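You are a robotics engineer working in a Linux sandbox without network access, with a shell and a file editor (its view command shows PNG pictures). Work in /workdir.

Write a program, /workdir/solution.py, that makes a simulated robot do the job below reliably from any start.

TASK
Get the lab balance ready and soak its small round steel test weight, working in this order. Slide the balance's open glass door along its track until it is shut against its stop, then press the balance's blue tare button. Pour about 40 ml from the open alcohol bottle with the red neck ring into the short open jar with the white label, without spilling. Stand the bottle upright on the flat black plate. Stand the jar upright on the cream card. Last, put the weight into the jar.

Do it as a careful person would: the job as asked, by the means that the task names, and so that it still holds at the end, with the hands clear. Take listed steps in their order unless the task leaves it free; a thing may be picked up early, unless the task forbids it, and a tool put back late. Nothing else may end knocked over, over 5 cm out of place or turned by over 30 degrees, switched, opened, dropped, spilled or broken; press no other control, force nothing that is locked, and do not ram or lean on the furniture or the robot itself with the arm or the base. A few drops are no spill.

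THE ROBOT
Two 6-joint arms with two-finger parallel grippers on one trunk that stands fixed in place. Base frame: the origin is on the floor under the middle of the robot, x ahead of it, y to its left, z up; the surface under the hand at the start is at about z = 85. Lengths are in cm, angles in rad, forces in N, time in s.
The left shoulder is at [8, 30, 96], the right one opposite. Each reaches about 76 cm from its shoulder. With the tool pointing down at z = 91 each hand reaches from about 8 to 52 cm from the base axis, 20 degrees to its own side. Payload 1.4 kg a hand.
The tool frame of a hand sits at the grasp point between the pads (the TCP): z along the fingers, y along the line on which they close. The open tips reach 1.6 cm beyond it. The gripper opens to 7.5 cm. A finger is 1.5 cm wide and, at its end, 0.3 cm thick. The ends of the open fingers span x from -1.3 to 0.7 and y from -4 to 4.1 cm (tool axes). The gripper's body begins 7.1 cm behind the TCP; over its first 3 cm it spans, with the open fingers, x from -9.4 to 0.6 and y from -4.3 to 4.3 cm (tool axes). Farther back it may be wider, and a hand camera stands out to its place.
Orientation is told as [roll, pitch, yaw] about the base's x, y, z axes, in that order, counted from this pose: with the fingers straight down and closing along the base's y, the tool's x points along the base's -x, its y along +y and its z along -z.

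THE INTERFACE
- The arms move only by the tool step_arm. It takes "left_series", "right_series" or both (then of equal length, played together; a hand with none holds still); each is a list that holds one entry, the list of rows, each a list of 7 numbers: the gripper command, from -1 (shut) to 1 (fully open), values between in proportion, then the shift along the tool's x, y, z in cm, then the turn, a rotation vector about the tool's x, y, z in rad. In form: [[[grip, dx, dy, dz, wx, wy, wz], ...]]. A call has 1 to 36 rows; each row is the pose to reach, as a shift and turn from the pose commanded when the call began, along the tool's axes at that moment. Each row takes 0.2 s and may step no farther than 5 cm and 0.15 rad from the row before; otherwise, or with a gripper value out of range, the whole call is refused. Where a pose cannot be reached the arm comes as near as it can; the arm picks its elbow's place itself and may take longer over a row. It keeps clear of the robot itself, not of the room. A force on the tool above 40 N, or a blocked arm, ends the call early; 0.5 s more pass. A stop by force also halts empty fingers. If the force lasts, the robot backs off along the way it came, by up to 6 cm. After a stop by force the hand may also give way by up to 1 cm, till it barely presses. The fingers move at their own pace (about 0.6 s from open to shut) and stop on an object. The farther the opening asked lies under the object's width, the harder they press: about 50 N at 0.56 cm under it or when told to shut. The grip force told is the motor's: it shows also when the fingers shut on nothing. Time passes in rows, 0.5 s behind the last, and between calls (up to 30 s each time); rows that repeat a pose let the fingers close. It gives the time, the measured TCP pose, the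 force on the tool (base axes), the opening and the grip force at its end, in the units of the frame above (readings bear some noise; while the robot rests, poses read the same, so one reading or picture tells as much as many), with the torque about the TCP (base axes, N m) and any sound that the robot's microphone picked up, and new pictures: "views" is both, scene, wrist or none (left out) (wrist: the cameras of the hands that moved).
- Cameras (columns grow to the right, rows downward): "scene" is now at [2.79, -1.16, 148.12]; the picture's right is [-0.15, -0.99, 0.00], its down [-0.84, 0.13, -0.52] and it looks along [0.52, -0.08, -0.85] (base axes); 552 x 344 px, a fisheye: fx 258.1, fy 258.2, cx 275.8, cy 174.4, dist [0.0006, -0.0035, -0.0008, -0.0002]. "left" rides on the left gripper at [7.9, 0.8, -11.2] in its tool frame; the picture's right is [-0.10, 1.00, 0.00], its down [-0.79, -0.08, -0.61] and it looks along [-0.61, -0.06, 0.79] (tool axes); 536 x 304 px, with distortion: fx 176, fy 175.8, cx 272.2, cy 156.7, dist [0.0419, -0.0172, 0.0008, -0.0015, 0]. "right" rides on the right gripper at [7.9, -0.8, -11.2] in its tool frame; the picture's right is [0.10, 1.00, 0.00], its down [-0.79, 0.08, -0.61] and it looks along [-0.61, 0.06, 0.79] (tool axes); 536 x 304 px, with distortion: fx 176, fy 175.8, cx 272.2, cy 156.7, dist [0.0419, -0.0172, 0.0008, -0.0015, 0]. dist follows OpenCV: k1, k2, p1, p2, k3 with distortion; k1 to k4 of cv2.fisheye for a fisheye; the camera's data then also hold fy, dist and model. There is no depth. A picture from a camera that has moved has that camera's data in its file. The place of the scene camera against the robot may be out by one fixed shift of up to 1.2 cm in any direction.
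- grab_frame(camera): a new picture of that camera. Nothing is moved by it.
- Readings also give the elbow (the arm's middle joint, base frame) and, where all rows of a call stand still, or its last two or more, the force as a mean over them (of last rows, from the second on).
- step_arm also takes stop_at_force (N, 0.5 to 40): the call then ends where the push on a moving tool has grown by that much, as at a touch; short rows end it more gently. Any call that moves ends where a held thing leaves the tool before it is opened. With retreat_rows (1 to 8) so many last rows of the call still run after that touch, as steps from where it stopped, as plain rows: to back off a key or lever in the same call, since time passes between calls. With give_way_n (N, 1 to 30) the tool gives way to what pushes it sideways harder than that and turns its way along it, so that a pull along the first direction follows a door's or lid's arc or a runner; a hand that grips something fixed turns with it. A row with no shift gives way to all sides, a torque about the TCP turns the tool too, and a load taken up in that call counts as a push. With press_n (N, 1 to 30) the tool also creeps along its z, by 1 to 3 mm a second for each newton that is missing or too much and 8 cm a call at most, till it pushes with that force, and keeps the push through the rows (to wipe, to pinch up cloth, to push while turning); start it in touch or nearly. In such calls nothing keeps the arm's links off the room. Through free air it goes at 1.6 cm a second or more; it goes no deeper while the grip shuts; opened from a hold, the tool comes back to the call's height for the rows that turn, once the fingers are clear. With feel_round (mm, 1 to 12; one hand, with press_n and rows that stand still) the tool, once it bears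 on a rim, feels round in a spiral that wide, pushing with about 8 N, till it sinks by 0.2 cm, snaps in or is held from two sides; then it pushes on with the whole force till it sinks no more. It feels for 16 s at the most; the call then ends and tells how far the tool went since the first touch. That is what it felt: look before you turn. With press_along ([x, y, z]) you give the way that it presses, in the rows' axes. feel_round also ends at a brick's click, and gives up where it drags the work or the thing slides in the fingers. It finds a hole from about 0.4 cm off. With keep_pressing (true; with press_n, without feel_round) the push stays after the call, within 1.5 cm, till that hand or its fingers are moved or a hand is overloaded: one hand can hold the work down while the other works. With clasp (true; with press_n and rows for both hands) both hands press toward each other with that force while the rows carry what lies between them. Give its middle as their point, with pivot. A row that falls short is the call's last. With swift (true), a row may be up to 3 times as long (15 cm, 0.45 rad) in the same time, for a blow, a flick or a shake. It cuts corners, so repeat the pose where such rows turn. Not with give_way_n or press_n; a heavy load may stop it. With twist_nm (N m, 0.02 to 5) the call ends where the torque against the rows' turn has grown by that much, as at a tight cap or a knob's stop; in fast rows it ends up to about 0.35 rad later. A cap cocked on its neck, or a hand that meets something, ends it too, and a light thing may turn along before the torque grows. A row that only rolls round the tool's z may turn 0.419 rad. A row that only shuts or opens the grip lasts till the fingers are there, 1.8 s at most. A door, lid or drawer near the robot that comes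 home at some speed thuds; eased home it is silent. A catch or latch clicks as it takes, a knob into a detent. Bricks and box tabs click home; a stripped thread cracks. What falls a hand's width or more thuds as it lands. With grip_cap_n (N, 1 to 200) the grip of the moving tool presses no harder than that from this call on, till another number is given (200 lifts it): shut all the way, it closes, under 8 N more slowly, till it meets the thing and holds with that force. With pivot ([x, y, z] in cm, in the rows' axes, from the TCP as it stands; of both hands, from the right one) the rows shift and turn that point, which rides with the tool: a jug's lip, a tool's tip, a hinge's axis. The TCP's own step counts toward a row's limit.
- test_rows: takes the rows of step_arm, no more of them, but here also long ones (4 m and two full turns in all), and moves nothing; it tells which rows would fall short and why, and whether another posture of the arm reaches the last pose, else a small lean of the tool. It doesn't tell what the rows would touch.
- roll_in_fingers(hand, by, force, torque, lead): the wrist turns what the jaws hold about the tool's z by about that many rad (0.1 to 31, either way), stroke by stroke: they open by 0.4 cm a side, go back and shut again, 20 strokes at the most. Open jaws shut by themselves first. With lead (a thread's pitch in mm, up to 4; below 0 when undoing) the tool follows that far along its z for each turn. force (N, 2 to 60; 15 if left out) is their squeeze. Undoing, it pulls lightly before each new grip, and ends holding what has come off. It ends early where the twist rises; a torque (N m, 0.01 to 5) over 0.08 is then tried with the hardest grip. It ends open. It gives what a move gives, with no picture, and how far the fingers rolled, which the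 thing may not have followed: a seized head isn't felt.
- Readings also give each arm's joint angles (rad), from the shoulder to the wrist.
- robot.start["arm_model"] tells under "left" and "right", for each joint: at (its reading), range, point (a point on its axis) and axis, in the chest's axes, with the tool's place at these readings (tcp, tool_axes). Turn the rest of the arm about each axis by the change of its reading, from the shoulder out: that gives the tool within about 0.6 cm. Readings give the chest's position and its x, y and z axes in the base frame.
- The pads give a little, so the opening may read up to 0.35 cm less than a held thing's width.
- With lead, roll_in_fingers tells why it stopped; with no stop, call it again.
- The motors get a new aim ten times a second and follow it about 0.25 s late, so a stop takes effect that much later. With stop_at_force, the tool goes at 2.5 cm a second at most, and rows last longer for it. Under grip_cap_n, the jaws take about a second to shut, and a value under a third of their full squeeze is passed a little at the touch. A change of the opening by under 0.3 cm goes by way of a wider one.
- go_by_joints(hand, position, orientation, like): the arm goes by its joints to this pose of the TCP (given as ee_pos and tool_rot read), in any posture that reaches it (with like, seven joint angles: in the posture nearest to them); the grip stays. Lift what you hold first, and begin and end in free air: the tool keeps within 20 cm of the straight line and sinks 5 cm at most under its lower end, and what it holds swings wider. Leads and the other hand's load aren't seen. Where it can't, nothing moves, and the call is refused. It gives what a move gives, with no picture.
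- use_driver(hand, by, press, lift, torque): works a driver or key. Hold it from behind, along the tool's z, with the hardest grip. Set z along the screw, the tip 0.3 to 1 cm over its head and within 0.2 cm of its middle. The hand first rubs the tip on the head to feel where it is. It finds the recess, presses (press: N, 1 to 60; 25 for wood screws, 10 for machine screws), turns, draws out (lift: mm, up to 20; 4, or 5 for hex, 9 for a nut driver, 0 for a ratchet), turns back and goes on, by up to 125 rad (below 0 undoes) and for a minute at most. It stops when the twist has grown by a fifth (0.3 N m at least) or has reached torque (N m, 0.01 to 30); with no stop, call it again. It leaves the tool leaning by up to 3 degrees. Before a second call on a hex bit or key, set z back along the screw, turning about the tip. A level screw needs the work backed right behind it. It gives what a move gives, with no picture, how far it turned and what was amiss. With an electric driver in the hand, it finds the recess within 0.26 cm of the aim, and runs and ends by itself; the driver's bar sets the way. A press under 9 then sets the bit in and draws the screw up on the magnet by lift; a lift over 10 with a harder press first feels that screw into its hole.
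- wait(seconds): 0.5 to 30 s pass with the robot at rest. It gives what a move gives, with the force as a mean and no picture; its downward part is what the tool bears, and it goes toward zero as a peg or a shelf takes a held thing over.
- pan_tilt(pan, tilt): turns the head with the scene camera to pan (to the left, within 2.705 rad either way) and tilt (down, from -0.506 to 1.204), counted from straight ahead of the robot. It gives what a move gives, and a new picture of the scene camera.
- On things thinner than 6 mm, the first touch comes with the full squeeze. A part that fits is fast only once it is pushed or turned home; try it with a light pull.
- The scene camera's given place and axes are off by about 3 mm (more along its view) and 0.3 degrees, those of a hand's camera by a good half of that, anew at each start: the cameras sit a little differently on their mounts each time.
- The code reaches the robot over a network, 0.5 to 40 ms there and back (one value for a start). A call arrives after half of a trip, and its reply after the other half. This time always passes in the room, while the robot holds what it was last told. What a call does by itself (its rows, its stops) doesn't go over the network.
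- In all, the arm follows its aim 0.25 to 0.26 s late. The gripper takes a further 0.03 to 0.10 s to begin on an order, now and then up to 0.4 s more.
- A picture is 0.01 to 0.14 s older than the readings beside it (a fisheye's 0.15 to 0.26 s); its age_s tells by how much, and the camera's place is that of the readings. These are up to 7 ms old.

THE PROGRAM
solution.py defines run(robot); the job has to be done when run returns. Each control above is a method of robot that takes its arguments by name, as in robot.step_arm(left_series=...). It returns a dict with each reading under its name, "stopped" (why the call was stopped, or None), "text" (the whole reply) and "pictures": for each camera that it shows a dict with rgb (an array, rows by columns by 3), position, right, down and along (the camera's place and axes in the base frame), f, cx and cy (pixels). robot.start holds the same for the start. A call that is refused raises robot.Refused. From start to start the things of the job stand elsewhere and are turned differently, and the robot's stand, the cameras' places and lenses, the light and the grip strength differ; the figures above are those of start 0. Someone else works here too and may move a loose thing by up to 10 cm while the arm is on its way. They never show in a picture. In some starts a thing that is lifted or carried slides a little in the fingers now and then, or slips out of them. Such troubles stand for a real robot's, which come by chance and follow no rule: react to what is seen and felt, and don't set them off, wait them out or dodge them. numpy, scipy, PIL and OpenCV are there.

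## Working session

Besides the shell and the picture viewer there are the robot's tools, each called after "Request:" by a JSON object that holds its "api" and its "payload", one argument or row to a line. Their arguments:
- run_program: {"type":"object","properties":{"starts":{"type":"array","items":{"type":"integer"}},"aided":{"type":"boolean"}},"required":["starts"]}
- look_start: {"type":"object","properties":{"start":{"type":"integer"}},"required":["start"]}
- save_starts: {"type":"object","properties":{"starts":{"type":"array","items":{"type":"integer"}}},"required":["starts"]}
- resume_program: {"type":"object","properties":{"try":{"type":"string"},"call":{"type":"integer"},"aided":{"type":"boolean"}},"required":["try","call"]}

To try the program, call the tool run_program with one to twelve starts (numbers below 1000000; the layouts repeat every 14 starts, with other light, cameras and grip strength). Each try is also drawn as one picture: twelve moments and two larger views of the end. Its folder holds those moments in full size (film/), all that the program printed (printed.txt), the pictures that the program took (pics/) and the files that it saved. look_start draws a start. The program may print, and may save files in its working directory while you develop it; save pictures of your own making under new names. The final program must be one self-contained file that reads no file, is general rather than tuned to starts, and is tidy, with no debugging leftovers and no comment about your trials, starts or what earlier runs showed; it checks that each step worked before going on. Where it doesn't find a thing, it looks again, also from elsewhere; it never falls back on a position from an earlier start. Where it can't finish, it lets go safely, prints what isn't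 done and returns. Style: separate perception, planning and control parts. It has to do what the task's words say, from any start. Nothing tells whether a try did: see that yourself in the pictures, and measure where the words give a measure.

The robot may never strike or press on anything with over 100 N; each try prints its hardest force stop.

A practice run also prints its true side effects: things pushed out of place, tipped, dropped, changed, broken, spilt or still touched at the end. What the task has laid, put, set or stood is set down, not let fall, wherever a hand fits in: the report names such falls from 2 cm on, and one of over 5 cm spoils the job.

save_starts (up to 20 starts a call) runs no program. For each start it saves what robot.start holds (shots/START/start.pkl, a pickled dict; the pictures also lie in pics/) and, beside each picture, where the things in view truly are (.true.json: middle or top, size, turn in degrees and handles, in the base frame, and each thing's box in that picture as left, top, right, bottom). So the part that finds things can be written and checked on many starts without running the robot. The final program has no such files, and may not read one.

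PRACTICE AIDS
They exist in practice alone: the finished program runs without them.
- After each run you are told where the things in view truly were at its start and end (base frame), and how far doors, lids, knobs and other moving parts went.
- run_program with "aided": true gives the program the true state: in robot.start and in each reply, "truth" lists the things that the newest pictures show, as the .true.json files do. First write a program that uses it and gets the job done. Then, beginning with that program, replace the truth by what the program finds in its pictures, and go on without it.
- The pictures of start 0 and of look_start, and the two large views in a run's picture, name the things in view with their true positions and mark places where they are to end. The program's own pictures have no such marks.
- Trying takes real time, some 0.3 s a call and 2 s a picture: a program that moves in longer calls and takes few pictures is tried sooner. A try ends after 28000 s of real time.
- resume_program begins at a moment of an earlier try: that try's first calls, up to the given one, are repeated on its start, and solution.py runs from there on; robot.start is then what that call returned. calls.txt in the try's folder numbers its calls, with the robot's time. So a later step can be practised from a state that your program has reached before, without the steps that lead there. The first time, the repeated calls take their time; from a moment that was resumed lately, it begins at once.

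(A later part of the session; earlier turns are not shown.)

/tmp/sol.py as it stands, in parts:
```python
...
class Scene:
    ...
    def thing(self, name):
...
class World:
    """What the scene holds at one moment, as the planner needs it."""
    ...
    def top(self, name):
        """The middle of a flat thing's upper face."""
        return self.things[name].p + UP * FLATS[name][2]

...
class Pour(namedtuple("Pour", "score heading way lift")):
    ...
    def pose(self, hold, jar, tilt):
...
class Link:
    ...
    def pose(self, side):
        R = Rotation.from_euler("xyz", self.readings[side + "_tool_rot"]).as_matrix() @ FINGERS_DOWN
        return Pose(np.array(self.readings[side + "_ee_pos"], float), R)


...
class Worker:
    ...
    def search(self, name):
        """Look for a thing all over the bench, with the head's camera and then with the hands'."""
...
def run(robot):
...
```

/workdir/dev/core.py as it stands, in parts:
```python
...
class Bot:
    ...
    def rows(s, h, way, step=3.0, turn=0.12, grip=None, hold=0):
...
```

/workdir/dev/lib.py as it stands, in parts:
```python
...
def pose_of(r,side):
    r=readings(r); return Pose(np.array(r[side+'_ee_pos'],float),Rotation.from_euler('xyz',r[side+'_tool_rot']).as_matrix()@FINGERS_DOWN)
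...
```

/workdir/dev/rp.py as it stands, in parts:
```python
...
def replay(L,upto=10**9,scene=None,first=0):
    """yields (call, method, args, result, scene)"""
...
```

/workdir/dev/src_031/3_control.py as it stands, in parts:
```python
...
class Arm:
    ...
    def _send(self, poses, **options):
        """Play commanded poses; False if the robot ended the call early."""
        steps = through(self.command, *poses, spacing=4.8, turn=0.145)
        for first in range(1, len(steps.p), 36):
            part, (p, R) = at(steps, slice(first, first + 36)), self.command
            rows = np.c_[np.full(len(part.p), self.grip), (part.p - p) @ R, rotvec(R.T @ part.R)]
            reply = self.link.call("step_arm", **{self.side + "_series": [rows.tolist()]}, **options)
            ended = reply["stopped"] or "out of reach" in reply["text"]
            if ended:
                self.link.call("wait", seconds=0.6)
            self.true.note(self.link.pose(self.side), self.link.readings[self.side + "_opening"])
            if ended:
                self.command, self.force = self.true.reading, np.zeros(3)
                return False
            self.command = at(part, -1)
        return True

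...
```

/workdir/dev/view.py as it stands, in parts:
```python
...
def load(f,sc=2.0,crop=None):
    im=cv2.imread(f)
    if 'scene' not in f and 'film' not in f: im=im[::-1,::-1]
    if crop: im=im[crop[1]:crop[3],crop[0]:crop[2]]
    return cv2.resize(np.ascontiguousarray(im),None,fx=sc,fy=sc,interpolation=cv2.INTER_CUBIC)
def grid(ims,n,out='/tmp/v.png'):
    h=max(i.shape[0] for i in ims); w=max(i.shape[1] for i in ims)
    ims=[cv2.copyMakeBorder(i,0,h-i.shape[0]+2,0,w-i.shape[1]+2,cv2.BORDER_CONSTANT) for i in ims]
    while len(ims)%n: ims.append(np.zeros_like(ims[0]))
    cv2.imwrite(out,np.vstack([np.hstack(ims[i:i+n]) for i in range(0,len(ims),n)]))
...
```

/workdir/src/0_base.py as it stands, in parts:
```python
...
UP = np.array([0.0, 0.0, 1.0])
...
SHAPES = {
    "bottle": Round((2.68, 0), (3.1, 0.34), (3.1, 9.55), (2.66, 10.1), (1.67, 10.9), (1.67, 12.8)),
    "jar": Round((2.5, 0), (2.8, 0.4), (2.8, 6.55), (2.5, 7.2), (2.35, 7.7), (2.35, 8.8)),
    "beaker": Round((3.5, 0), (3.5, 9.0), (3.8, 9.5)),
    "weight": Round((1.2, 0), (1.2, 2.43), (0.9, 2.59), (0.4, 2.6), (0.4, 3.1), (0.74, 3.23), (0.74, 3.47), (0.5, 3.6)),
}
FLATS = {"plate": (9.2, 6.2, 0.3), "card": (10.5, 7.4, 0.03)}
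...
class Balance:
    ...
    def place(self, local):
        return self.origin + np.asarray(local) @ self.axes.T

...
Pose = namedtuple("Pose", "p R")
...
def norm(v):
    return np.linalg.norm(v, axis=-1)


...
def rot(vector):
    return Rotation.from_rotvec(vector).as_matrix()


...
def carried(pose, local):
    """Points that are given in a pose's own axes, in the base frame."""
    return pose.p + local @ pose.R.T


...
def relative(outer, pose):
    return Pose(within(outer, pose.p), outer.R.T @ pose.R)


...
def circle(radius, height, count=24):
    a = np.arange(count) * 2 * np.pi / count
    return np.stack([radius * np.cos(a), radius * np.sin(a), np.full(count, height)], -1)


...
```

View /workdir/runs/034_start140/film.png

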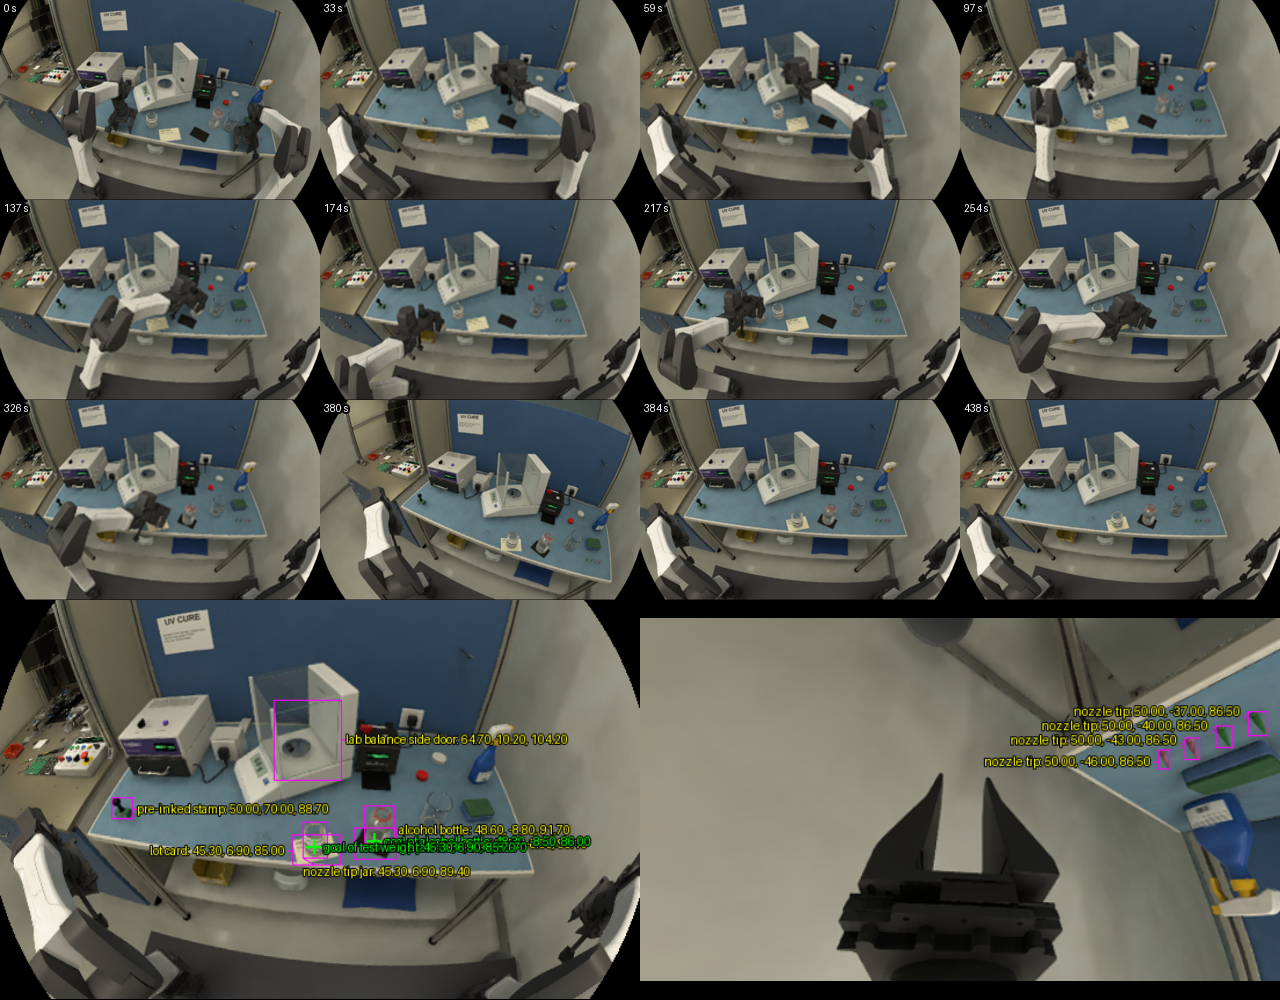

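```bash
cd /workdir && export MALLOC_TRIM_THRESHOLD_=1000000000 MALLOC_MMAP_THRESHOLD_=1000000000; grep -n "class Convex" -A28 src/1b_bodies.py; grep -n "def mat_corners" -A22 src/1e_colours.py; grep -n "class Clutter" -A45 src/1e_colours.py; cat dev/V.py dev/lib.py; ls -d runs/028* runs/031* runs/025* runs/021*
```

```text
3:class Convex:
4-    """The convex hull of some points."""
5-
6-    def __init__(self, points):
7-        points = np.array(points, float)
8-        hull = ConvexHull(points)
9-        self.corners, self.planes = points[hull.vertices], hull.equations
10-        faces, corners = np.nonzero(hull.neighbors > np.arange(len(hull.neighbors))[:, None])
11-        self.faces = np.stack([faces, hull.neighbors[faces, corners]], -1)
12-        self.edges = points[np.stack([hull.simplices[faces, (corners + k) % 3] for k in (1, 2)], -1)]
13-
14-    def outline(self, eye):
15-        facing = self.planes @ np.r_[eye, 1] > 0
16-        return self.edges[facing[self.faces].sum(1) == 1]
17-
18-    def holds(self, points, grow=0.0):
19-        return (points @ self.planes[:, :3].T + self.planes[:, 3]).max(-1) < grow
20-
21-    def covers(self, eye, points, grow=0.0, reach=1.0):
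22-        """Whether the sights from the eye to these points, reach times as long, pass through it."""
23-        slopes = (points - eye) @ self.planes[:, :3].T + 1e-12
24-        crossings = (grow - self.planes @ np.r_[eye, 1]) / slopes
25-        return np.where(slopes < 0, crossings, 0).max(1) < np.where(slopes > 0, crossings, reach).min(1)
26-
27-
28-class Body:
29-    """How a thing looks: convex parts, rings (radius, height, half thickness), and its error in cm."""
30-
31-    def __init__(self, parts, rings=(), error=0.04):
145:def mat_corners(view, camera, classes):
146-    """Points round the large stretches of mat that a picture shows."""
147-    cells = np.moveaxis(np.indices(Clutter.CELLS[:2] + (1,)), 0, -1)[:, :, 0] + Clutter.LOW
148-    pixels = view.pixels(within(camera, cells))
149-    mat = ndimage.binary_opening((sample(classes["mat"], pixels) > 0.5) & view.shows(pixels), iterations=2)
150-    labels = ndimage.label(mat)[0]
151-    sizes = np.bincount(labels[mat], minlength=1)
152-    points = cells[sizes[labels] >= 0.25 * sizes.max()]
153-    return np.vstack([points - 5 * UP, points + 5 * UP])
154-
155-
156-def mat_bearing(view):
157-    """The direction from the robot to the middle of the mat."""
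158-    corners = mat_corners(view, view.pose, colour_classes(view, view.pose))
159-    return np.percentile(np.arctan2(corners[:, 1], corners[:, 0]), (2, 98)).mean()
160-
161-
162-class Clutter:
163-    """The room taken by whatever else stands on the mat: all that one picture cannot show to be free."""
164-
165-    LOW, CELLS = np.array([10.0, -100.0, BENCH]), (100, 200, 36)
166-
167-    def __init__(self, view, camera, classes, bench):
162:class Clutter:
163-    """The room taken by whatever else stands on the mat: all that one picture cannot show to be free."""
164-
165-    LOW, CELLS = np.array([10.0, -100.0, BENCH]), (100, 200, 36)
166-
167-    def __init__(self, view, camera, classes, bench):
168-        cells = np.moveaxis(np.indices(self.CELLS), 0, -1) + self.LOW
169-        pixels = view.pixels(within(camera, cells))
170-        taken = (sample(classes["mat"], pixels) < 0.2) & view.shows(pixels)
171-        taken[..., 0] &= (sample(classes["clear"], pixels[:, :, 0]) < 0.2) & bench.holds(cells[:, :, 0], -2)
172-        self.distances = ndimage.distance_transform_edt(~np.minimum.accumulate(taken, 2))
173-
174-    def distance(self, points):
175-        return ndimage.map_coordinates(self.distances, np.moveaxis(points - self.LOW, -1, 0), order=1, cval=50.0)
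# V.py RUN ncols scale name|- idx...   overlays of the logged estimates (name: crop round that thing)
from g1 import *
def load(run):
    d=sorted(glob.glob(f'/workdir/runs/{run}*'))[0]; L=pickle.load(open(d+'/log.pkl','rb')); last=None
    for i,(t,r,a) in enumerate(L):
        if 'left_ee_pos' in r: last=r
        r['_readings']=last if last is not r else None
        for p in (r.get('pictures') or {}).values():
            if p.get('rgb') is None: p['rgb']=cv2.imdecode(p['png'],1)
    return L
def draw(L,i,sc,name,w=420,h=460,marks=True):
    t,r,a=L[i]; k,p=list(r['pictures'].items())[0]; v=View(p); im=big(v,sc); e=r.get('est')
    if e:
        cam=Pose(*e['camera'])
        for n,q in e['things'].items():
            if marks: overlay(im,v,cam,BODIES[n],Pose(*q),sc,{True:(0,255,0),False:(0,0,255),None:(0,200,255)}[e['seen'].get(n)])
    if name!='-' and e: im=cut(im,v,v.pixels(within(cam,carried(Pose(*e['things'][name]),BODIES[name].middle))),sc,w,h)
    elif k!='scene': im=np.ascontiguousarray(im[::-1,::-1])
    cv2.putText(im,'%d %s'%(i,t[-40:]),(4,14),0,.45,(0,255,255),1,cv2.LINE_AA); return im
if __name__=='__main__':
    L=load(sys.argv[1]); sc=float(sys.argv[3])
    grid([draw(L,abs(int(i)),sc,sys.argv[4],marks=int(i)>0) for i in sys.argv[5:]],int(sys.argv[2]))
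import os; os.environ['OMP_NUM_THREADS']=os.environ['OPENBLAS_NUM_THREADS']='1'
import sys,time,json,pickle,glob,os
_here=os.path.dirname(__file__)
_src=''
for f in sorted(os.listdir('/workdir/src')):
    if f.endswith('.py'): _src+=open('/workdir/src/'+f).read()
open('/tmp/sol%d'%os.getpid(),'w').write(_src); os.rename('/tmp/sol%d'%os.getpid(),'/tmp/sol.py')
sys.path.insert(0,'/tmp')
from sol import *
from L import loadlog,pics,img
from view import grid
NAMES={'bottle':'alcohol bottle','jar':'nozzle tip jar','beaker':'lab beaker','weight':'test weight','plate':'black shim plate','card':'lot card'}
def readings(r): return r['_readings'] or r
def pose_of(r,side):
    r=readings(r); return Pose(np.array(r[side+'_ee_pos'],float),Rotation.from_euler('xyz',r[side+'_tool_rot']).as_matrix()@FINGERS_DOWN)
np.set_printoptions(precision=2,suppress=True,linewidth=200)
cv2.setNumThreads(1)
runs/021_start15
runs/021_start16
runs/021_start17
runs/021_start19
runs/021_start20
runs/021_start21
runs/021_start22
runs/021_start23
runs/021_start27
runs/021_start41
runs/025_start18
runs/025_start25
runs/025_start26
runs/025_start28
runs/025_start37
runs/025_start55
runs/028_start100
runs/028_start101
runs/028_start102
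runs/028_start103
runs/028_start104
runs/028_start105
runs/028_start106
runs/028_start107
runs/028_start109
runs/028_start111
runs/028_start98
runs/028_start99
runs/031_start110
runs/031_start112
runs/031_start113
runs/031_start114
runs/031_start115
runs/031_start116
runs/031_start117
runs/031_start118
runs/031_start119
runs/031_start120
runs/031_start121
runs/031_start125
```

```bash
cd /workdir/dev && export MALLOC_TRIM_THRESHOLD_=1000000000 MALLOC_MMAP_THRESHOLD_=1000000000; cat > top.py <<'EOF'
# top.py RUN... : top views of the paths of held things over the bench
from rp import *
COL={'bottle':(0,0,255),'jar':(0,160,0),'weight':(255,0,0)}
def depth(bench,p): return -(p@bench.planes[:,:3].T+bench.planes[:,3])[...,abs(bench.planes[:,2])<.5].max(-1)
def bench_of(L):
    for i,name,a,r,sc in replay(L):
        if name!='note' and name!='survey' and sc.bench is not None: return sc
def paths(L):
    held=None; out={}; last=None
    ev={}
    for i,side,name,args,kw in L[0][1]['events']:
        if name in('take','release','forget'): ev.setdefault(i,[]).append((name,args))
    rel=None
    for i,(t,r,a) in enumerate(L):
        if r.get('est') and r['est']['held']:
            side,n,_=r['est']['held']; rel=(side,n,relative(pose_of(r,side),Pose(*r['est']['things'][n])))
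        if rel and a and a['tool']=='step_arm' and rel[0]+'_series' in a['args']:
            side,n,th=rel; rows=np.array(a['args'][side+'_series'][0]); b=pose_of(L[i-1][1],side); e=pose_of(r,side)
            P=Pose(b.p+rows[:,1:4]@b.R.T,b.R@rot(rows[:,4:]))
            pts=P.p+P.R@carried(th,UP*SHAPES[n].height/2); pts+=np.linspace(0,1,len(pts))[:,None]*(e.p-P.p[-1])
            out.setdefault(n,[]).append((t,pts))
        for name,args in ev.get(i,[]):
            if name!='take': rel=None
    return out
def pic(run):
    L=load(run); sc=bench_of(L); S=4.5; im=np.full((330,420,3),255,np.uint8)
    c=sc.thing('card').pose.p if 'card' in sc.rests else np.array([45,0,0])
    px=lambda p: np.int32(np.stack([210-(p[...,1]-c[1])*S,230-(p[...,0]-c[0])*S],-1))
    hull=cv2.convexHull(px(sc.bench.corners)); cv2.fillPoly(im,[hull],(235,220,200))
    b=World(sc).balance; cv2.polylines(im,[px(b.place([(-16.6,-10.6,0),(16.8,-10.6,0),(16.8,10.6,0),(-16.6,10.6,0)]))],1,(90,90,90))
    for n in sc.rests:
        p=sc.thing(n).pose
        if n in SHAPES: cv2.circle(im,tuple(px(p.p).tolist()),int(SHAPES[n].radius*S),COL.get(n,(90,90,90)),1)
        if n in FLATS: cv2.polylines(im,[px(carried(p,np.array([(-1,-1,0),(1,-1,0),(1,1,0),(-1,1,0)])*FLATS[n]/2))],1,(0,0,0))
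    s=''
    for n,parts in paths(L).items():
        pts=np.vstack([p for t,p in parts]); cv2.polylines(im,[px(pts)],0,COL[n],1,cv2.LINE_AA)
        d=depth(sc.bench,pts); seg=norm(np.diff(pts,axis=0)); 
        s+=' %s len %.0f min %.1f <0:%.0f <3:%.0f <6:%.0f |'%(n,seg.sum(),d.min(),seg[d[1:]<0].sum(),seg[d[1:]<3].sum(),seg[d[1:]<6].sum())
    print(run,int(run.split('start')[1])%14,s); cv2.putText(im,run+' L%d'%(int(run.split('start')[1])%14),(4,14),0,.45,(0,0,0),1); return im
if __name__=='__main__': grid([pic(r) for r in sys.argv[1:]],4)
EOF
python3 top.py 031_start112 031_start113 031_start114 031_start115 031_start116 031_start117 031_start118 031_start119 031_start120 031_start121 028_start109 031_start110 031_start125
```

```text
031_start112 0  bottle len 136 min -10.2 <0:78 <3:94 <6:118 | jar len 16 min 4.3 <0:0 <3:0 <6:9 | weight len 52 min -1.7 <0:15 <3:39 <6:52 |
031_start113 1  bottle len 129 min -1.9 <0:12 <3:34 <6:87 | jar len 18 min 2.3 <0:0 <3:6 <6:11 | weight len 50 min -4.0 <0:20 <3:46 <6:50 |
031_start114 2  bottle len 146 min -9.7 <0:73 <3:85 <6:99 | jar len 23 min 4.5 <0:0 <3:0 <6:13 | weight len 65 min -1.3 <0:13 <3:23 <6:55 |
031_start115 3  bottle len 146 min -15.4 <0:101 <3:115 <6:134 | jar len 19 min 3.1 <0:0 <3:0 <6:10 | weight len 63 min -2.6 <0:20 <3:46 <6:63 |
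031_start116 4  bottle len 99 min -2.3 <0:23 <3:32 <6:45 | jar len 31 min 4.2 <0:0 <3:0 <6:21 | weight len 62 min -1.9 <0:14 <3:48 <6:62 |
031_start117 5  bottle len 143 min -9.0 <0:57 <3:97 <6:113 | jar len 15 min 6.9 <0:0 <3:0 <6:0 | weight len 52 min 1.3 <0:0 <3:31 <6:35 |
031_start118 6  bottle len 133 min -9.4 <0:62 <3:81 <6:108 | jar len 15 min 3.3 <0:0 <3:0 <6:10 | weight len 56 min -2.6 <0:16 <3:24 <6:46 |
031_start119 7  bottle len 131 min -13.1 <0:95 <3:118 <6:125 | jar len 37 min 0.9 <0:0 <3:7 <6:37 | weight len 173 min -16.2 <0:77 <3:100 <6:173 |
031_start120 8  bottle len 153 min -17.2 <0:101 <3:124 <6:138 | jar len 15 min 3.4 <0:0 <3:0 <6:11 | weight len 62 min -3.1 <0:20 <3:45 <6:62 |
031_start121 9  bottle len 142 min -8.7 <0:66 <3:80 <6:105 | jar len 18 min 3.2 <0:0 <3:0 <6:10 | weight len 51 min -2.7 <0:17 <3:26 <6:49 |
028_start109 11  bottle len 148 min -17.3 <0:117 <3:129 <6:133 | jar len 20 min 4.4 <0:0 <3:0 <6:20 | weight len 60 min -1.3 <0:13 <3:26 <6:60 |
031_start110 12  bottle len 148 min -8.2 <0:73 <3:86 <6:102 | jar len 27 min 4.2 <0:0 <3:0 <6:7 | weight len 61 min 1.0 <0:0 <3:16 <6:25 |
031_start125 13  bottle len 58 min 6.9 <0:0 <3:0 <6:0 | jar len 19 min 5.6 <0:0 <3:0 <6:3 | weight len 76 min -10.6 <0:57 <3:61 <6:75 |
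```

View /tmp/v.png

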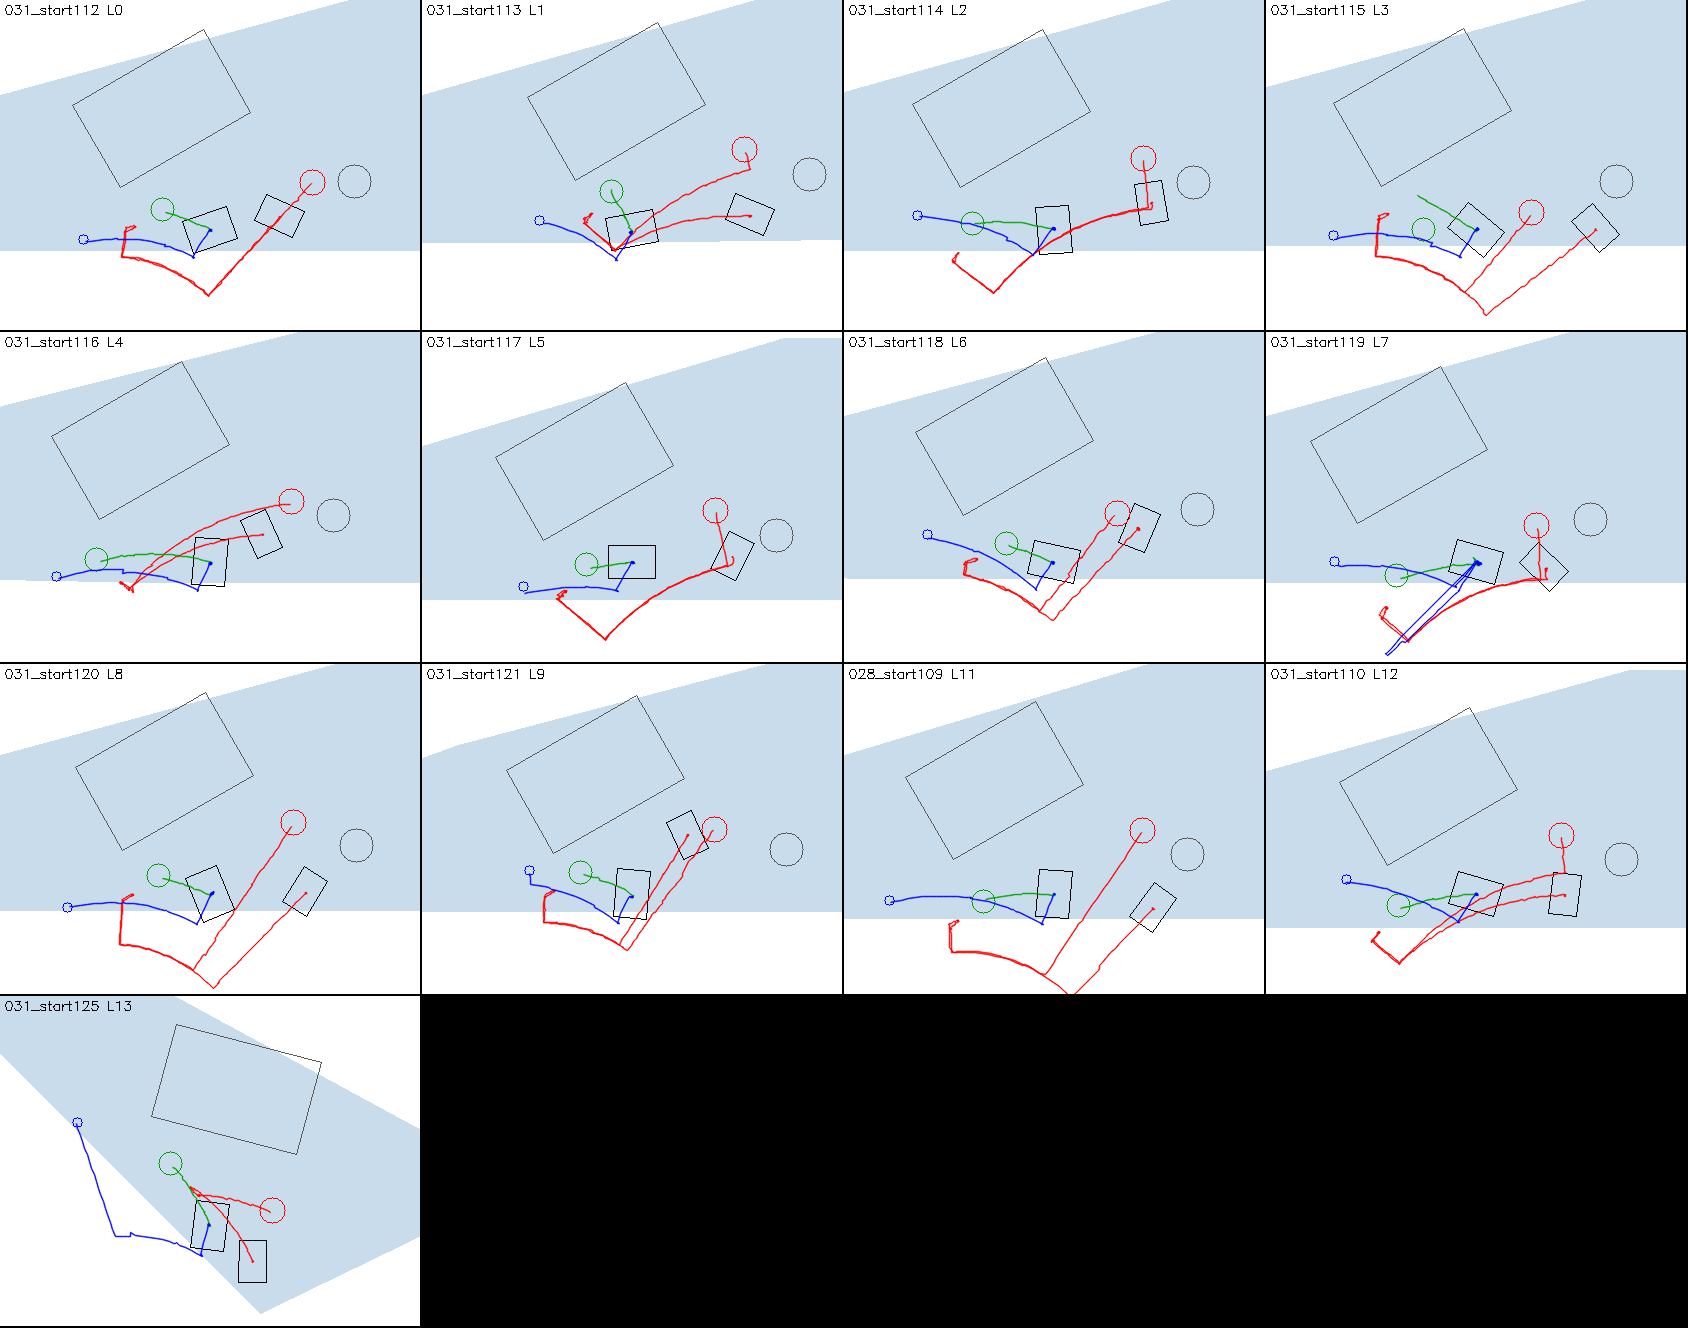

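```bash
cd /workdir && for d in runs/*/; do if [ -f $d/log.txt ] && grep -q "recover" $d/log.txt; then echo "== $d"; grep -n -B3 -m1 "recover" $d/log.txt | cut -c1-220; fi; done 2>/dev/null | grep -v "^--" | head -150
```

```text
== runs/021_start27/
93-136   align True [-0.02 -0.06 -0.02] [-0.24 -0.03  0.11]
94-138 soak/holding/_grip:2015/align/confirm R fin+95 wei+74 | d 0.02 0.0 | wei[ 0.  -0.1]
95-138   align True [0.1  0.07 0.04] [ 0.3  -0.13  0.12]
96:141 !! recover stopped in row 3 (right hand): the held thing left the tool; the commanded pose is now the measured one ['heard: thud', 'stopped in row 3 (right hand): the held thing left the tool; the commanded pose i
```

```bash
cd /workdir && ls runs | sed 's/_start.*//' | uniq -c | tr '\n' ';'; echo; grep -h '!!' runs/*/log.txt | grep -v click | sed 's/^ *[0-9]* //' | cut -c1-200 | sed 's/[0-9.]\+/N/g' | sort | uniq -c | sort -rn | head -30
```

```text
      1 002;      1 003;      1 004;      1 005;      1 006;      1 007;      1 008;     12 009;      1 010;      6 011;      2 012;      6 013;      3 014;      1 015;      1 016;      1 017;      1 018;      2 019;      6 020;     10 021;      1 022;      1 023;      2 024;      6 025;      3 027;     12 028;      3 029;      4 030;     12 031;     12 032;      3 033;     12 034;
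     27 !! shut_door/_push_door:N None ['heard: thud']
     11 !! soak/_dip:N/align None ['stops so far: N']
      6 !! stand:N/set_down:N/align None ['stops so far: N']
      6 !! stand:N/set_down:N None ['stops so far: N']
      3 !! soak/holding/travel None ['stops so far: N']
      3 !! soak/holding/_grip:N/align None ['stops so far: N']
      3 !! soak/_dip:N/travel None ['stops so far: N']
      3 !! soak/_dip:N None ['stops so far: N']
      2 !! stand:N/set_down:N/align stopped in row N (right hand): the arm was blocked; the commanded pose is now the measured one ['stops so far: N', 'stopped in row N (right hand): the arm was blocked
      2 !! soak/holding/_grip:N None ['stops so far: N']
      2 !! pour/travel stopped in row N (left hand): the held thing left the tool; the commanded pose is now the measured one ['stopped in row N (left hand): the held thing left the tool; the commanded pose
      1 !! withdraw/travel stopped in row N (left hand): the held thing left the tool; the commanded pose is now the measured one ['stopped in row N (left hand): the held thing left the tool; the commanded po
      1 !! stand_down/withdraw/travel stopped in row N (left hand): the held thing left the tool; the commanded pose is now the measured one ['stopped in row N (left hand): the held thing left the tool; the c
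      1 !! stand_down/withdraw/travel None ['stops so far: N']
      1 !! stand:N/_tv/travel None ['heard: thud']
      1 !! soak/stand:N/travel stopped in row N (left hand): the held thing left the tool; the commanded pose is now the measured one ['stopped in row N (left hand): the held thing left the tool; the comma
      1 !! soak/holding/ready/withdraw/travel None ['stops so far: N']
      1 !! soak/holding None ['stops so far: N']
      1 !! soak/_dip:N/travel stopped in row N (left hand): the held thing left the tool; the commanded pose is now the measured one ['stopped in row N (left hand): the held thing left the tool; the comman
      1 !! soak/_dip:N/travel stopped in row N (left hand): the held thing left the tool; the commanded pose is now the measured one ['stopped in row N (left hand): the held thing left the tool; the comm
      1 !! recover stopped in row N (right hand): the held thing left the tool; the commanded pose is now the measured one ['heard: thud', 'stopped in row N (right hand): the held thing left the tool; the com
      1 !! holding/_grip:N stopped in row N (left hand): the held thing left the tool; the commanded pose is now the measured one ['stopped in row N (left hand): the held thing left the tool; the commanded
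```

```bash
cd /workdir && grep -l recovered runs/*/printed.txt | tr '\n' ' '; echo; grep -n "held thing left" runs/*/log.txt | cut -c1-130; for r in 110 113 120 121; do echo == $r; grep -n -B6 -m1 " recover\| search" runs/031_start$r/log.txt | cut -c1-200; done
```

```text
runs/014_start11/printed.txt runs/018_start9/printed.txt runs/019_start11/printed.txt runs/019_start3/printed.txt runs/020_start14/printed.txt runs/024_start17/printed.txt runs/024_start23/printed.txt runs/028_start101/printed.txt runs/030_start2/printed.txt runs/030_start3/printed.txt runs/030_start5/printed.txt runs/030_start8/printed.txt runs/031_start110/printed.txt runs/031_start113/printed.txt runs/031_start120/printed.txt runs/031_start121/printed.txt 
runs/014_start11/log.txt:42: 60 !! pour/travel stopped in row 17 (left hand): the held thing left the tool; the commanded pose is 
runs/014_start11/log.txt:125:193 !! soak/_dip:2080/travel stopped in row 7 (left hand): the held thing left the tool; the commande
runs/019_start11/log.txt:152:254 !! stand_down/withdraw/travel stopped in row 1 (left hand): the held thing left the tool; the com
runs/020_start14/log.txt:113:154 !! soak/_dip:2238/travel stopped in row 10 (left hand): the held thing left the tool; the command
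runs/021_start27/log.txt:96:141 !! recover stopped in row 3 (right hand): the held thing left the tool; the commanded pose is now 
runs/024_start17/log.txt:20: 23 !! holding/_grip:2021 stopped in row 5 (left hand): the held thing left the tool; the commanded po
runs/024_start23/log.txt:106:173 !! withdraw/travel stopped in row 8 (left hand): the held thing left the tool; the commanded pose
runs/024_start23/log.txt:120:197 !! soak/stand:2218/travel stopped in row 8 (left hand): the held thing left the tool; the command
runs/028_start101/log.txt:46: 79 !! pour/travel stopped in row 11 (left hand): the held thing left the tool; the commanded pose is
== 110
== 113
== 120
== 121
```

```bash
cd /workdir && sed -n 34,50p runs/014_start11/log.txt | cut -c1-200; echo; sed -n 40,56p runs/028_start101/log.txt | cut -c1-200; echo; for r in 110 113 120 121; do echo == $r; cat runs/031_start$r/printed.txt | cut -c1-200; done; cat runs/018_start9/printed.txt runs/019_start3/printed.txt runs/019_start11/printed.txt runs/024_start23/printed.txt | cut -c1-200
```

```text
 50 pour/holding/travel/confirm L fin+96 bot+71 bal?88 bea+59 | d 0.07 0.1 | bot[-0.1 -0.1]
 52 pour/holding/_grip:1860/align/confirm L fin+95 bot+80 bal?93 bea+64 | d 0.06 0.0 | bot[-0.2 -0.1]
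 52   align True [ 0.   -0.03  0.08] [-0.1  -0.05 -0.28]
 54 pour/holding/_grip:1863/align/confirm L fin+97 bot+74 bal?87 bea+51 | d 0.09 0.0 | bot[-0.1 -0.1]
 54   align True [ 0.01  0.07 -0.14] [ 0.07 -0.03  0.04]
 56 pour/holding/_grip:1863/align/confirm L fin+89 bot+84 bal?86 bea+42 | d 0.09 0.0 | bot[-0.2 -0.1]
 56   align True [ 0.01 -0.01 -0.05] [0.03 0.23 0.03]
 59 pour/holding/_grip:1869 L bot+85 bal?85 bea+49 | d 0.04 0.0 | tilt 0.4 z 2.01 true 1 err [-0.01 -0.06  0.21] | 
 60 !! pour/travel stopped in row 17 (left hand): the held thing left the tool; the commanded pose is now the measured one ['stopped in row 17 (left hand): the held thing left the tool; the commanded 
 65   find bottle scene True [49.23  0.61 85.  ] [54.4  -3.24 85.  ] 0.0 [0.64 1.  ]
 66 pour/confirm S pla+80 car+93 bot+62 jar+67 wei+85 bal+91 bea+72 but+91 kno+80 | car[-0.1 -0.1] pla[-0.1 -0.2] bot[-0.2 -0.3] jar[0.2 0. ] wei[ 0. -0.]
 66   TAKE bottle left 4.67 head -34.46 lean 68.0
 68 pour/holding/travel/confirm L fin+97 jar+61 car+97 bot+64 pla+87 bal+87 bea+49 | d 0.08 0.1 | car[-0.1 -0.1] pla[-0.1 -0.2] bot[-0.1 -0.3] jar[0.2 0. ]
 70 pour/holding/travel/confirm L fin+97 car+99 bot+72 pla+85 bal+91 bea+54 kno+91 | d 0.07 0.0 | car[-0.2 -0.1] pla[-0.1 -0.2] bot[-0.1 -0.2]
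 72 pour/holding/_grip:1860/align/confirm L fin+97 car+99 bot+77 pla+89 bal+91 bea+57 kno+79 | d 0.20 0.1 | car[-0.1 -0.1] pla[-0.1 -0.2] bot[-0.1 -0.2]
 72   align True [-0.12 -0.32 -0.02] [-0.08  0.22 -0.07]
 76 pour/holding/_grip:1863/align/confirm L fin+97 bot+73 pla+87 bal+95 bea+72 | d 0.17 0.1 | pla[-0.1 -0.2] bot[-0.1 -0.2]

 68   align True [ 0.03 -0.16 -0.03] [-0.01 -0.06 -0.06]
 71 pour/holding/_grip:2032/align/confirm L fin+95 bot+79 pla+90 bal+90 bea+61 | d 0.11 0.1
 71   align True [ 0.12 -0.09 -0.04] [ 0.14 -0.02 -0.16]
 75 pour/holding/_grip:2032/align/confirm L fin+82 bot+77 pla+93 bal+89 bea+72 | d 0.13 0.1
 75   align True [-0.02 -0.07 -0.04] [-0.07 -0.02 -0.06]
 78 pour/holding/_grip:2036 L bot+78 pla+92 bal+92 bea+73 | d 0.15 0.1 | tilt 1.0 z 1.53
 79 !! pour/travel stopped in row 11 (left hand): the held thing left the tool; the commanded pose is now the measured one ['stopped in row 11 (left hand): the held thing left the tool; the commanded 
 83   find bottle scene True [40.07  0.73 85.  ] [44.66 -3.17 85.  ] 0.0 [0.57 1.  ]
 84 pour/confirm S bot+58 car+90 jar+61 pla+80 wei+83 bal+90 bea+66 but+92 kno+66
 84   TAKE bottle left 4.67 head -40.65 lean 68.0
 87 pour/holding/travel/confirm L fin+97 jar+61 car+92 bot+64 pla+90 bal+80 bea+72 | d 0.09 0.1
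 89 pour/holding/travel/confirm L fin+96 jar+58 car+95 bot+60 pla+88 bal+88 bea+48 kno+77 | d 0.04 0.1
 92 pour/holding/_grip:2029/align/confirm L fin+95 car+97 bot+71 pla+90 bal+89 bea+55 kno+79 | d 0.06 0.1
 92   align True [ 0.05 -0.15 -0.03] [ 0.07  0.05 -0.1 ]
 96 pour/holding/_grip:2032/align/confirm L fin+96 car+99 bot+78 pla+91 bal+88 bea+61 kno+88 | d 0.12 0.1
 96   align True [ 0.14 -0.02  0.06] [-0.21 -0.21  0.21]
100 pour/holding/_grip:2032/align/confirm L fin+76 bot+79 pla+92 bal+93 bea+79 kno+90 | d 0.05 0.1

== 110
131   POUR (True, array([55.41, 14.3 , 85.  ])) 1.05 26.78 -38.22 3.3 tilt 81.95
recovered
calls 280 pics 112 cpu 118
== 113
115   POUR (True, array([57.92, 13.95, 85.  ])) 1.05 25.33 -39.67 3.3 tilt 82.1
recovered
calls 262 pics 102 cpu 119
== 120
 31 !! shut_door/_push_door:2185 None ['heard: thud']
129   POUR (True, array([54.31, 18.57, 85.  ])) 2.0 -13.28 -58.28 2.8 tilt 81.57
recovered
calls 289 pics 120 cpu 134
== 121
126   POUR (True, array([50.53, 20.84, 85.  ])) 2.25 -11.54 -56.54 2.3 tilt 81.53
recovered
calls 280 pics 115 cpu 128
topple toward 93
 31   find weight scene True [47.75 30.64 85.  ] [43.94 30.46 86.2 ] 1.2 [0.87 1.  ]
recovered
 38   find weight left True [43.94 30.41 86.2 ] [43.47 32.81 86.2 ] 1.2 [0.62 1.  ]
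 38   INSPECT True [ 43.43  31.31 268.4 ] [([44.2, 32.2, 86.2], -167.0, 90)]
 41   find weight left True [43.51 32.77 86.2 ] [49.44 23.69 86.2 ] 1.2 [0.74 0.74]
 43   find weight left True [49.4  23.69 86.2 ] [46.94 24.51 86.2 ] 1.2 [0.67 0.7 ]
 43   INSPECT True [ 48.38  24.08 343.35] [([48.3, 24.2, 86.2], -113.0, 90)]
Traceback (most recent call last):
  File "solution.py", line 2368, in run
    _run(robot)
    ~~~~^^^^^^^
  File "solution.py", line 2250, in run
    arm = job.holding("weight")
  File "solution.py", line 1959, in holding
    raise Failed(f"no hand can take the {name} in a way that serves")
<run_path>.Failed: no hand can take the weight in a way that serves

calls 44 pics 20 cpu 49
topple toward 91
recovered
 36   INSPECT True [46.39 31.26 94.34] [([46.3, 31.9, 86.2], -175.0, 90)]
 57   INSPECT False [46.43 29.9   1.44] [([46.3, 30.2, 86.8], 123.0, 0)]
topple toward 60
 76   find weight scene True [45.65 28.54 85.  ] [46.61 30.43 85.  ] 0.0 [0.83 1.  ]
recovered
 79   find weight left True [46.61 30.43 85.  ] [45.91 29.47 86.2 ] 1.2 [0.81 1.  ]
 79   INSPECT True [46.81 30.67 53.14] [([47.0, 31.2, 86.2], 144.0, 90)]
106   INSPECT False [44.79 26.26 -1.7 ] [([44.5, 26.5, 86.8], 84.0, 0)]
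topple toward -141
122   find weight scene True [48.73 30.13 85.  ] [46.09 27.84 86.2 ] 1.2 [0.8 1. ]
recovered
125   find weight left True [46.17 27.84 86.2 ] [48.72 29.6  86.2 ] 1.2 [0.73 1.  ]
125   INSPECT True [ 47.5   28.73 215.45] [([47.1, 28.9, 86.2], -56.0, 90)]
149   INSPECT False [45.79 30.03 -0.75] [([45.6, 30.4, 86.8], 69.0, 0)]
topple toward 180
168   find weight scene True [47.37 29.79 85.  ] [46.25 29.72 86.2 ] 1.2 [0.85 1.  ]
recovered
171   INSPECT True [ 44.86  29.86 179.66] [([44.5, 30.2, 86.2], 89.0, 90)]
197   INSPECT False [46.36 30.2  -0.99] [([46.2, 30.6, 86.8], 100.0, 0)]
calls 232 pics 77 cpu 98
topple toward 95
recovered
 39   INSPECT True [50.09 34.36 98.34] [([50.2, 34.8, 86.2], 10.0, 90)]
 60   INSPECT False [50.29 35.84 -0.73] [([50.1, 36.0, 86.8], -71.0, 0)]
topple toward 68
 81   find weight scene True [49.51 34.55 85.  ] [50.82 36.97 85.  ] 0.0 [0.8 1. ]
recovered
 86   find weight scene True [50.82 36.97 85.  ] [52.04 38.2  86.2 ] 1.2 [0.82 1.  ]
 88   find weight left True [51.71 37.92 86.2 ] [50.06 36.02 86.2 ] 1.2 [0.82 1.  ]
 88   INSPECT True [51.01 37.18 50.92] [([51.0, 37.5, 86.2], -38.0, 90)]
124   INSPECT True [ 52.95  35.6  110.03] [([52.7, 35.9, 86.2], 22.0, 90)]
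148   INSPECT False [50.44 37.1   0.24] [([50.1, 37.2, 86.8], -156.0, 0)]
topple toward -121
169   find weight scene True [50.96 38.14 85.  ] [49.51 34.65 86.2 ] 1.2 [0.78 1.  ]
recovered
172   find weight left True [49.75 35.14 86.2 ] [51.1  37.14 86.2 ] 1.2 [0.45 1.  ]
172   INSPECT True [ 50.21  35.94 233.41] [([49.8, 35.9, 86.2], 161.0, 90)]
196   INSPECT False [50.   38.22  1.28] [([49.7, 38.4, 86.8], -163.0, 0)]
topple toward 186
214   find weight scene True [54.38 35.32 85.  ] [53.3  35.98 86.2 ] 1.2 [0.77 1.  ]
recovered
217   INSPECT True [ 52.05  35.35 187.6 ] [([51.4, 35.5, 86.2], 98.0, 90)]
237   INSPECT False [50.24 35.76 -0.9 ] [([50.0, 35.9, 86.8], -114.0, 0)]
254 !! stand_down/withdraw/travel stopped in row 1 (left hand): the held thing left the tool; the commanded pose is now the measured one ['stopped in row 1 (left hand): the held thing left the tool; t
Traceback (most recent call last):
  File "solution.py", line 2391, in run
    _run(robot)
    ~~~~^^^^^^^
  File "solution.py", line 2290, in run
    job.soak()
    ~~~~~~~~^^
  File "solution.py", line 2208, in soak
    arm = self.holding("weight", Planner.dipping)
  File "solution.py", line 1986, in holding
    self._grip(arm, name, grasp)
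    ~~~~~~~~~~^^^^^^^^^^^^^^^^^^
  File "solution.py", line 2012, in _grip
    self.look(arm.side)
    ~~~~~~~~~^^^^^^^^^^
  File "solution.py", line 1827, in look
    self.newest = {key: self.picture(source)}
                        ~~~~~~~~~~~~^^^^^^^^
  File "solution.py", line 1820, in picture
    self.check_hold()
    ~~~~~~~~~~~~~~~^^
  File "solution.py", line 1817, in check_hold
    raise Dropped(f"the {held.name} slipped out of the fingers")
<run_path>.Dropped: the weight slipped out of the fingers

calls 256 pics 84 cpu 113
topple toward 93
recovered
 33   INSPECT True [47.88 32.26 93.56] [([47.7, 32.7, 86.2], 3.0, 90)]
 62   INSPECT False [47.85 30.92  1.44] [([47.6, 30.9, 86.8], 115.0, 0)]
topple toward 61
 77   find weight scene True [47.23 29.64 85.  ] [48.24 30.04 86.2 ] 1.2 [0.84 1.  ]
recovered
 80   INSPECT True [49.09 31.31 62.23] [([49.0, 31.5, 86.2], 154.0, 90)]
113   INSPECT False [46.97 30.06  1.06] [([46.6, 30.0, 86.8], 96.0, 0)]
topple toward -130
135   find weight scene True [47.9  31.05 85.  ] [44.7  32.15 86.2 ] 1.2 [0.79 1.  ]
recovered
138   INSPECT True [ 43.65  31.18 219.39] [([43.5, 30.8, 86.2], 146.0, 90)]
159   INSPECT False [48.12 32.04  0.31] [([47.8, 31.9, 86.8], -81.0, 0)]
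topple toward 183
173 !! withdraw/travel stopped in row 8 (left hand): the held thing left the tool; the commanded pose is now the measured one ['stopped in row 8 (left hand): the held thing left the tool; the commande
177   find weight scene True [48.96 32.42 85.  ] [48.2 33.1 86.2] 1.2 [0.73 1.  ]
recovered
197 !! soak/stand:2218/travel stopped in row 8 (left hand): the held thing left the tool; the commanded pose is now the measured one ['stopped in row 8 (left hand): the held thing left the tool; the c
call last):
  File "solution.py", line 2324, in run
    job.soak()
    ~~~~~~~~^^
  File "solution.py", line 2232, in soak
    self.stand("jar")
    ~~~~~~~~~~^^^^^^^
  File "solution.py", line 2218, in stand
    if self.travel(arm, above(), support) and self.align(arm, above, support, 0.4):
       ~~~~~~~~~~~^^^^^^^^^^^^^^^^^^^^^^^
  File "solution.py", line 1932, in travel
    self.check_hold()
    ~~~~~~~~~~~~~~~^^
  File "solution.py", line 1818, in check_hold
    raise Dropped(f"the {held.name} slipped out of the fingers")
<run_path>.Dropped: the jar slipped out of the fingers

During handling of the above exception, another exception occurred:

Traceback (most recent call last):
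  File "solution.py", line 2431, in run
    _run(robot)
    ~~~~^^^^^^^
  File "solution.py", line 2326, in run
    job.stand_down()
    ~~~~~~~~~~~~~~^^
  File "solution.py", line 2071, in stand_down
    self.empty_hands()
    ~~~~~~~~~~~~~~~~^^
  File "solution.py", line 2044, in empty_hands
    self.check_hold()
    ~~~~~~~~~~~~~~~^^
  File "solution.py", line 1818, in check_hold
    raise Dropped(f"the {held.name} slipped out of the fingers")
<run_path>.Dropped: the jar slipped out of the fingers

calls 198 pics 68 cpu 95
```

```bash
cd /workdir && for d in runs/0{11,12,13,14,20,21,25,28,31}_*; do grep -H " find " $d/printed.txt | cut -c6-120 | while read l; do n=$(echo "$l" | sed 's/.*txt: *\([0-9]*\).*/\1/'); t=$(grep -v " find \| align \|TAKE" $d/log.txt | awk -v n=$n '$1<=n{x=$2} END{print x}'); echo "$l  @ $t"; done; done | sed 's/printed.txt//' | head -70; python3 - <<'EOF'
import re,glob,numpy as np
from collections import defaultdict
Z=defaultdict(list)
for f in glob.glob('/workdir/runs/03[01]_*/log.txt')+glob.glob('/workdir/runs/028_*/log.txt'):
    if '030' in f: continue
    for l in open(f):
        m=re.search(r'^ *\d+ (\S+) [LR] (\w\w\w).*tilt (\S+) z (\S+)',l)
        if m and ('travel' in m[1] or '_grip' in m[1] or m[1].endswith('confirm')) and float(m[4])<4 and float(m[3])<10:
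            Z[m[2],'lift' if '_grip' in m[1] else 'carry'].append(float(m[4]))
for k,v in Z.items(): print(k,len(v),np.percentile(v,(0,2,10,50,90,100)).round(2))
EOF
```

```text
011_start8/: 80   find bottle right True [ 67.6  -10.95  85.  ] [ 65.88 -11.14  85.  ] 0.0 [0.79 0.94]  @ pour/holding/_grip:1840/align/confirm
013_start6/: 64   find jar scene True [53.58 12.14 85.  ] [54.27 20.52 85.  ] 0.0 [0.55 1.  ]  @ pour/confirm
013_start7/:172   find weight left True [50.97 16.91 85.  ] [55.48 21.93 85.  ] 0.0 [0.83 1.  ]  @ soak/holding/_grip:1860/align/confirm
014_start11/: 65   find bottle scene True [49.23  0.61 85.  ] [54.4  -3.24 85.  ] 0.0 [0.64 1.  ]  @ !!
014_start11/:198   find weight scene True [52.13 39.79 85.  ] [ 81.26 -41.63  85.  ] 0.0 [0.75 1.  ]  @ !!
014_start9/: 51   find jar scene True [50.31 20.73 85.  ] [49.34 26.54 85.  ] 0.0 [0.63 1.  ]  @ pour/confirm
020_start1/:171   find weight scene True [50.82 29.61 85.  ] [49.07 22.88 85.  ] 0.0 [0.77 1.  ]  @ soak/holding/_grip:2003/align/confirm
020_start11/:175   find weight scene True [50.88 45.99 85.  ] [54.99 41.82 85.  ] 0.0 [0.76 1.  ]  @ soak/holding/_grip:2003/align/confirm
020_start14/: 46   find jar scene True [49.87 17.14 85.  ] [47.58 22.45 85.  ] 0.0 [0.74 1.  ]  @ pour/confirm
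020_start14/: 77   find weight scene True [43.13 34.86 85.  ] [42.21 32.17 85.  ] 0.0 [0.66 1.  ]  @ pour/_pour_out:2176/align/confirm
020_start14/:139   find weight left True [42.25 32.47 85.  ] [43.22 35.16 85.  ] 0.0 [0.86 1.  ]  @ soak/holding/travel/confirm
020_start14/:158   find weight scene True [42.97 18.02 85.  ] [40.75 19.99 86.2 ] 1.2 [0.69 1.  ]  @ !!
020_start14/:161   find weight left True [41.03 20.33 86.2 ] [42.64 22.42 86.2 ] 1.2 [0.76 1.  ]  @ INSPECT
021_start20/: 50   find jar scene True [53.46 12.03 85.  ] [60.2   5.18 85.  ] 0.0 [0.59 1.  ]  @ pour/confirm
021_start41/:132   find weight scene True [ 63.35 -10.43  85.  ] [ 60.76 -14.95  85.  ] 0.0 [0.84 1.  ]  @ soak/holding/_grip:2012/align/confirm
028_start101/: 83   find bottle scene True [40.07  0.73 85.  ] [44.66 -3.17 85.  ] 0.0 [0.57 1.  ]  @ !!
028_start103/:126   find bottle right True [ 68.61 -16.    85.  ] [ 67.15 -17.63  85.  ] 0.0 [0.74 0.95]  @ pour/holding/_grip:2029/align/confirm
028_start106/: 74   find bottle right True [ 67.71 -11.15  85.  ] [ 65.47 -11.3   85.  ] 0.0 [0.77 0.93]  @ pour/holding/_grip:2032/align/confirm
031_start115/: 53   find jar scene True [45.59 17.23 85.  ] [53.31 19.21 85.  ] 0.0 [0.57 1.  ]  @ pour/confirm
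031_start119/:321   find jar scene True [ 51.12 -14.37  85.03] [ 53.44 -14.07  85.  ] 0.0 [0.65 1.  ]  @ review/confirm
('bot', 'lift') 26 [1.1  1.23 1.36 1.6  1.9  1.95]
('bot', 'carry') 404 [1.34 1.85 2.   2.29 2.62 3.71]
('jar', 'lift') 29 [1.28 1.55 1.87 2.05 2.2  2.45]
('jar', 'carry') 71 [-0.04 -0.02  2.09  2.3   2.54  2.8 ]
('wei', 'lift') 24 [1.58 1.7  1.84 1.96 2.17 2.93]
('wei', 'carry') 71 [1.73 2.   2.1  2.24 2.4  2.54]
```

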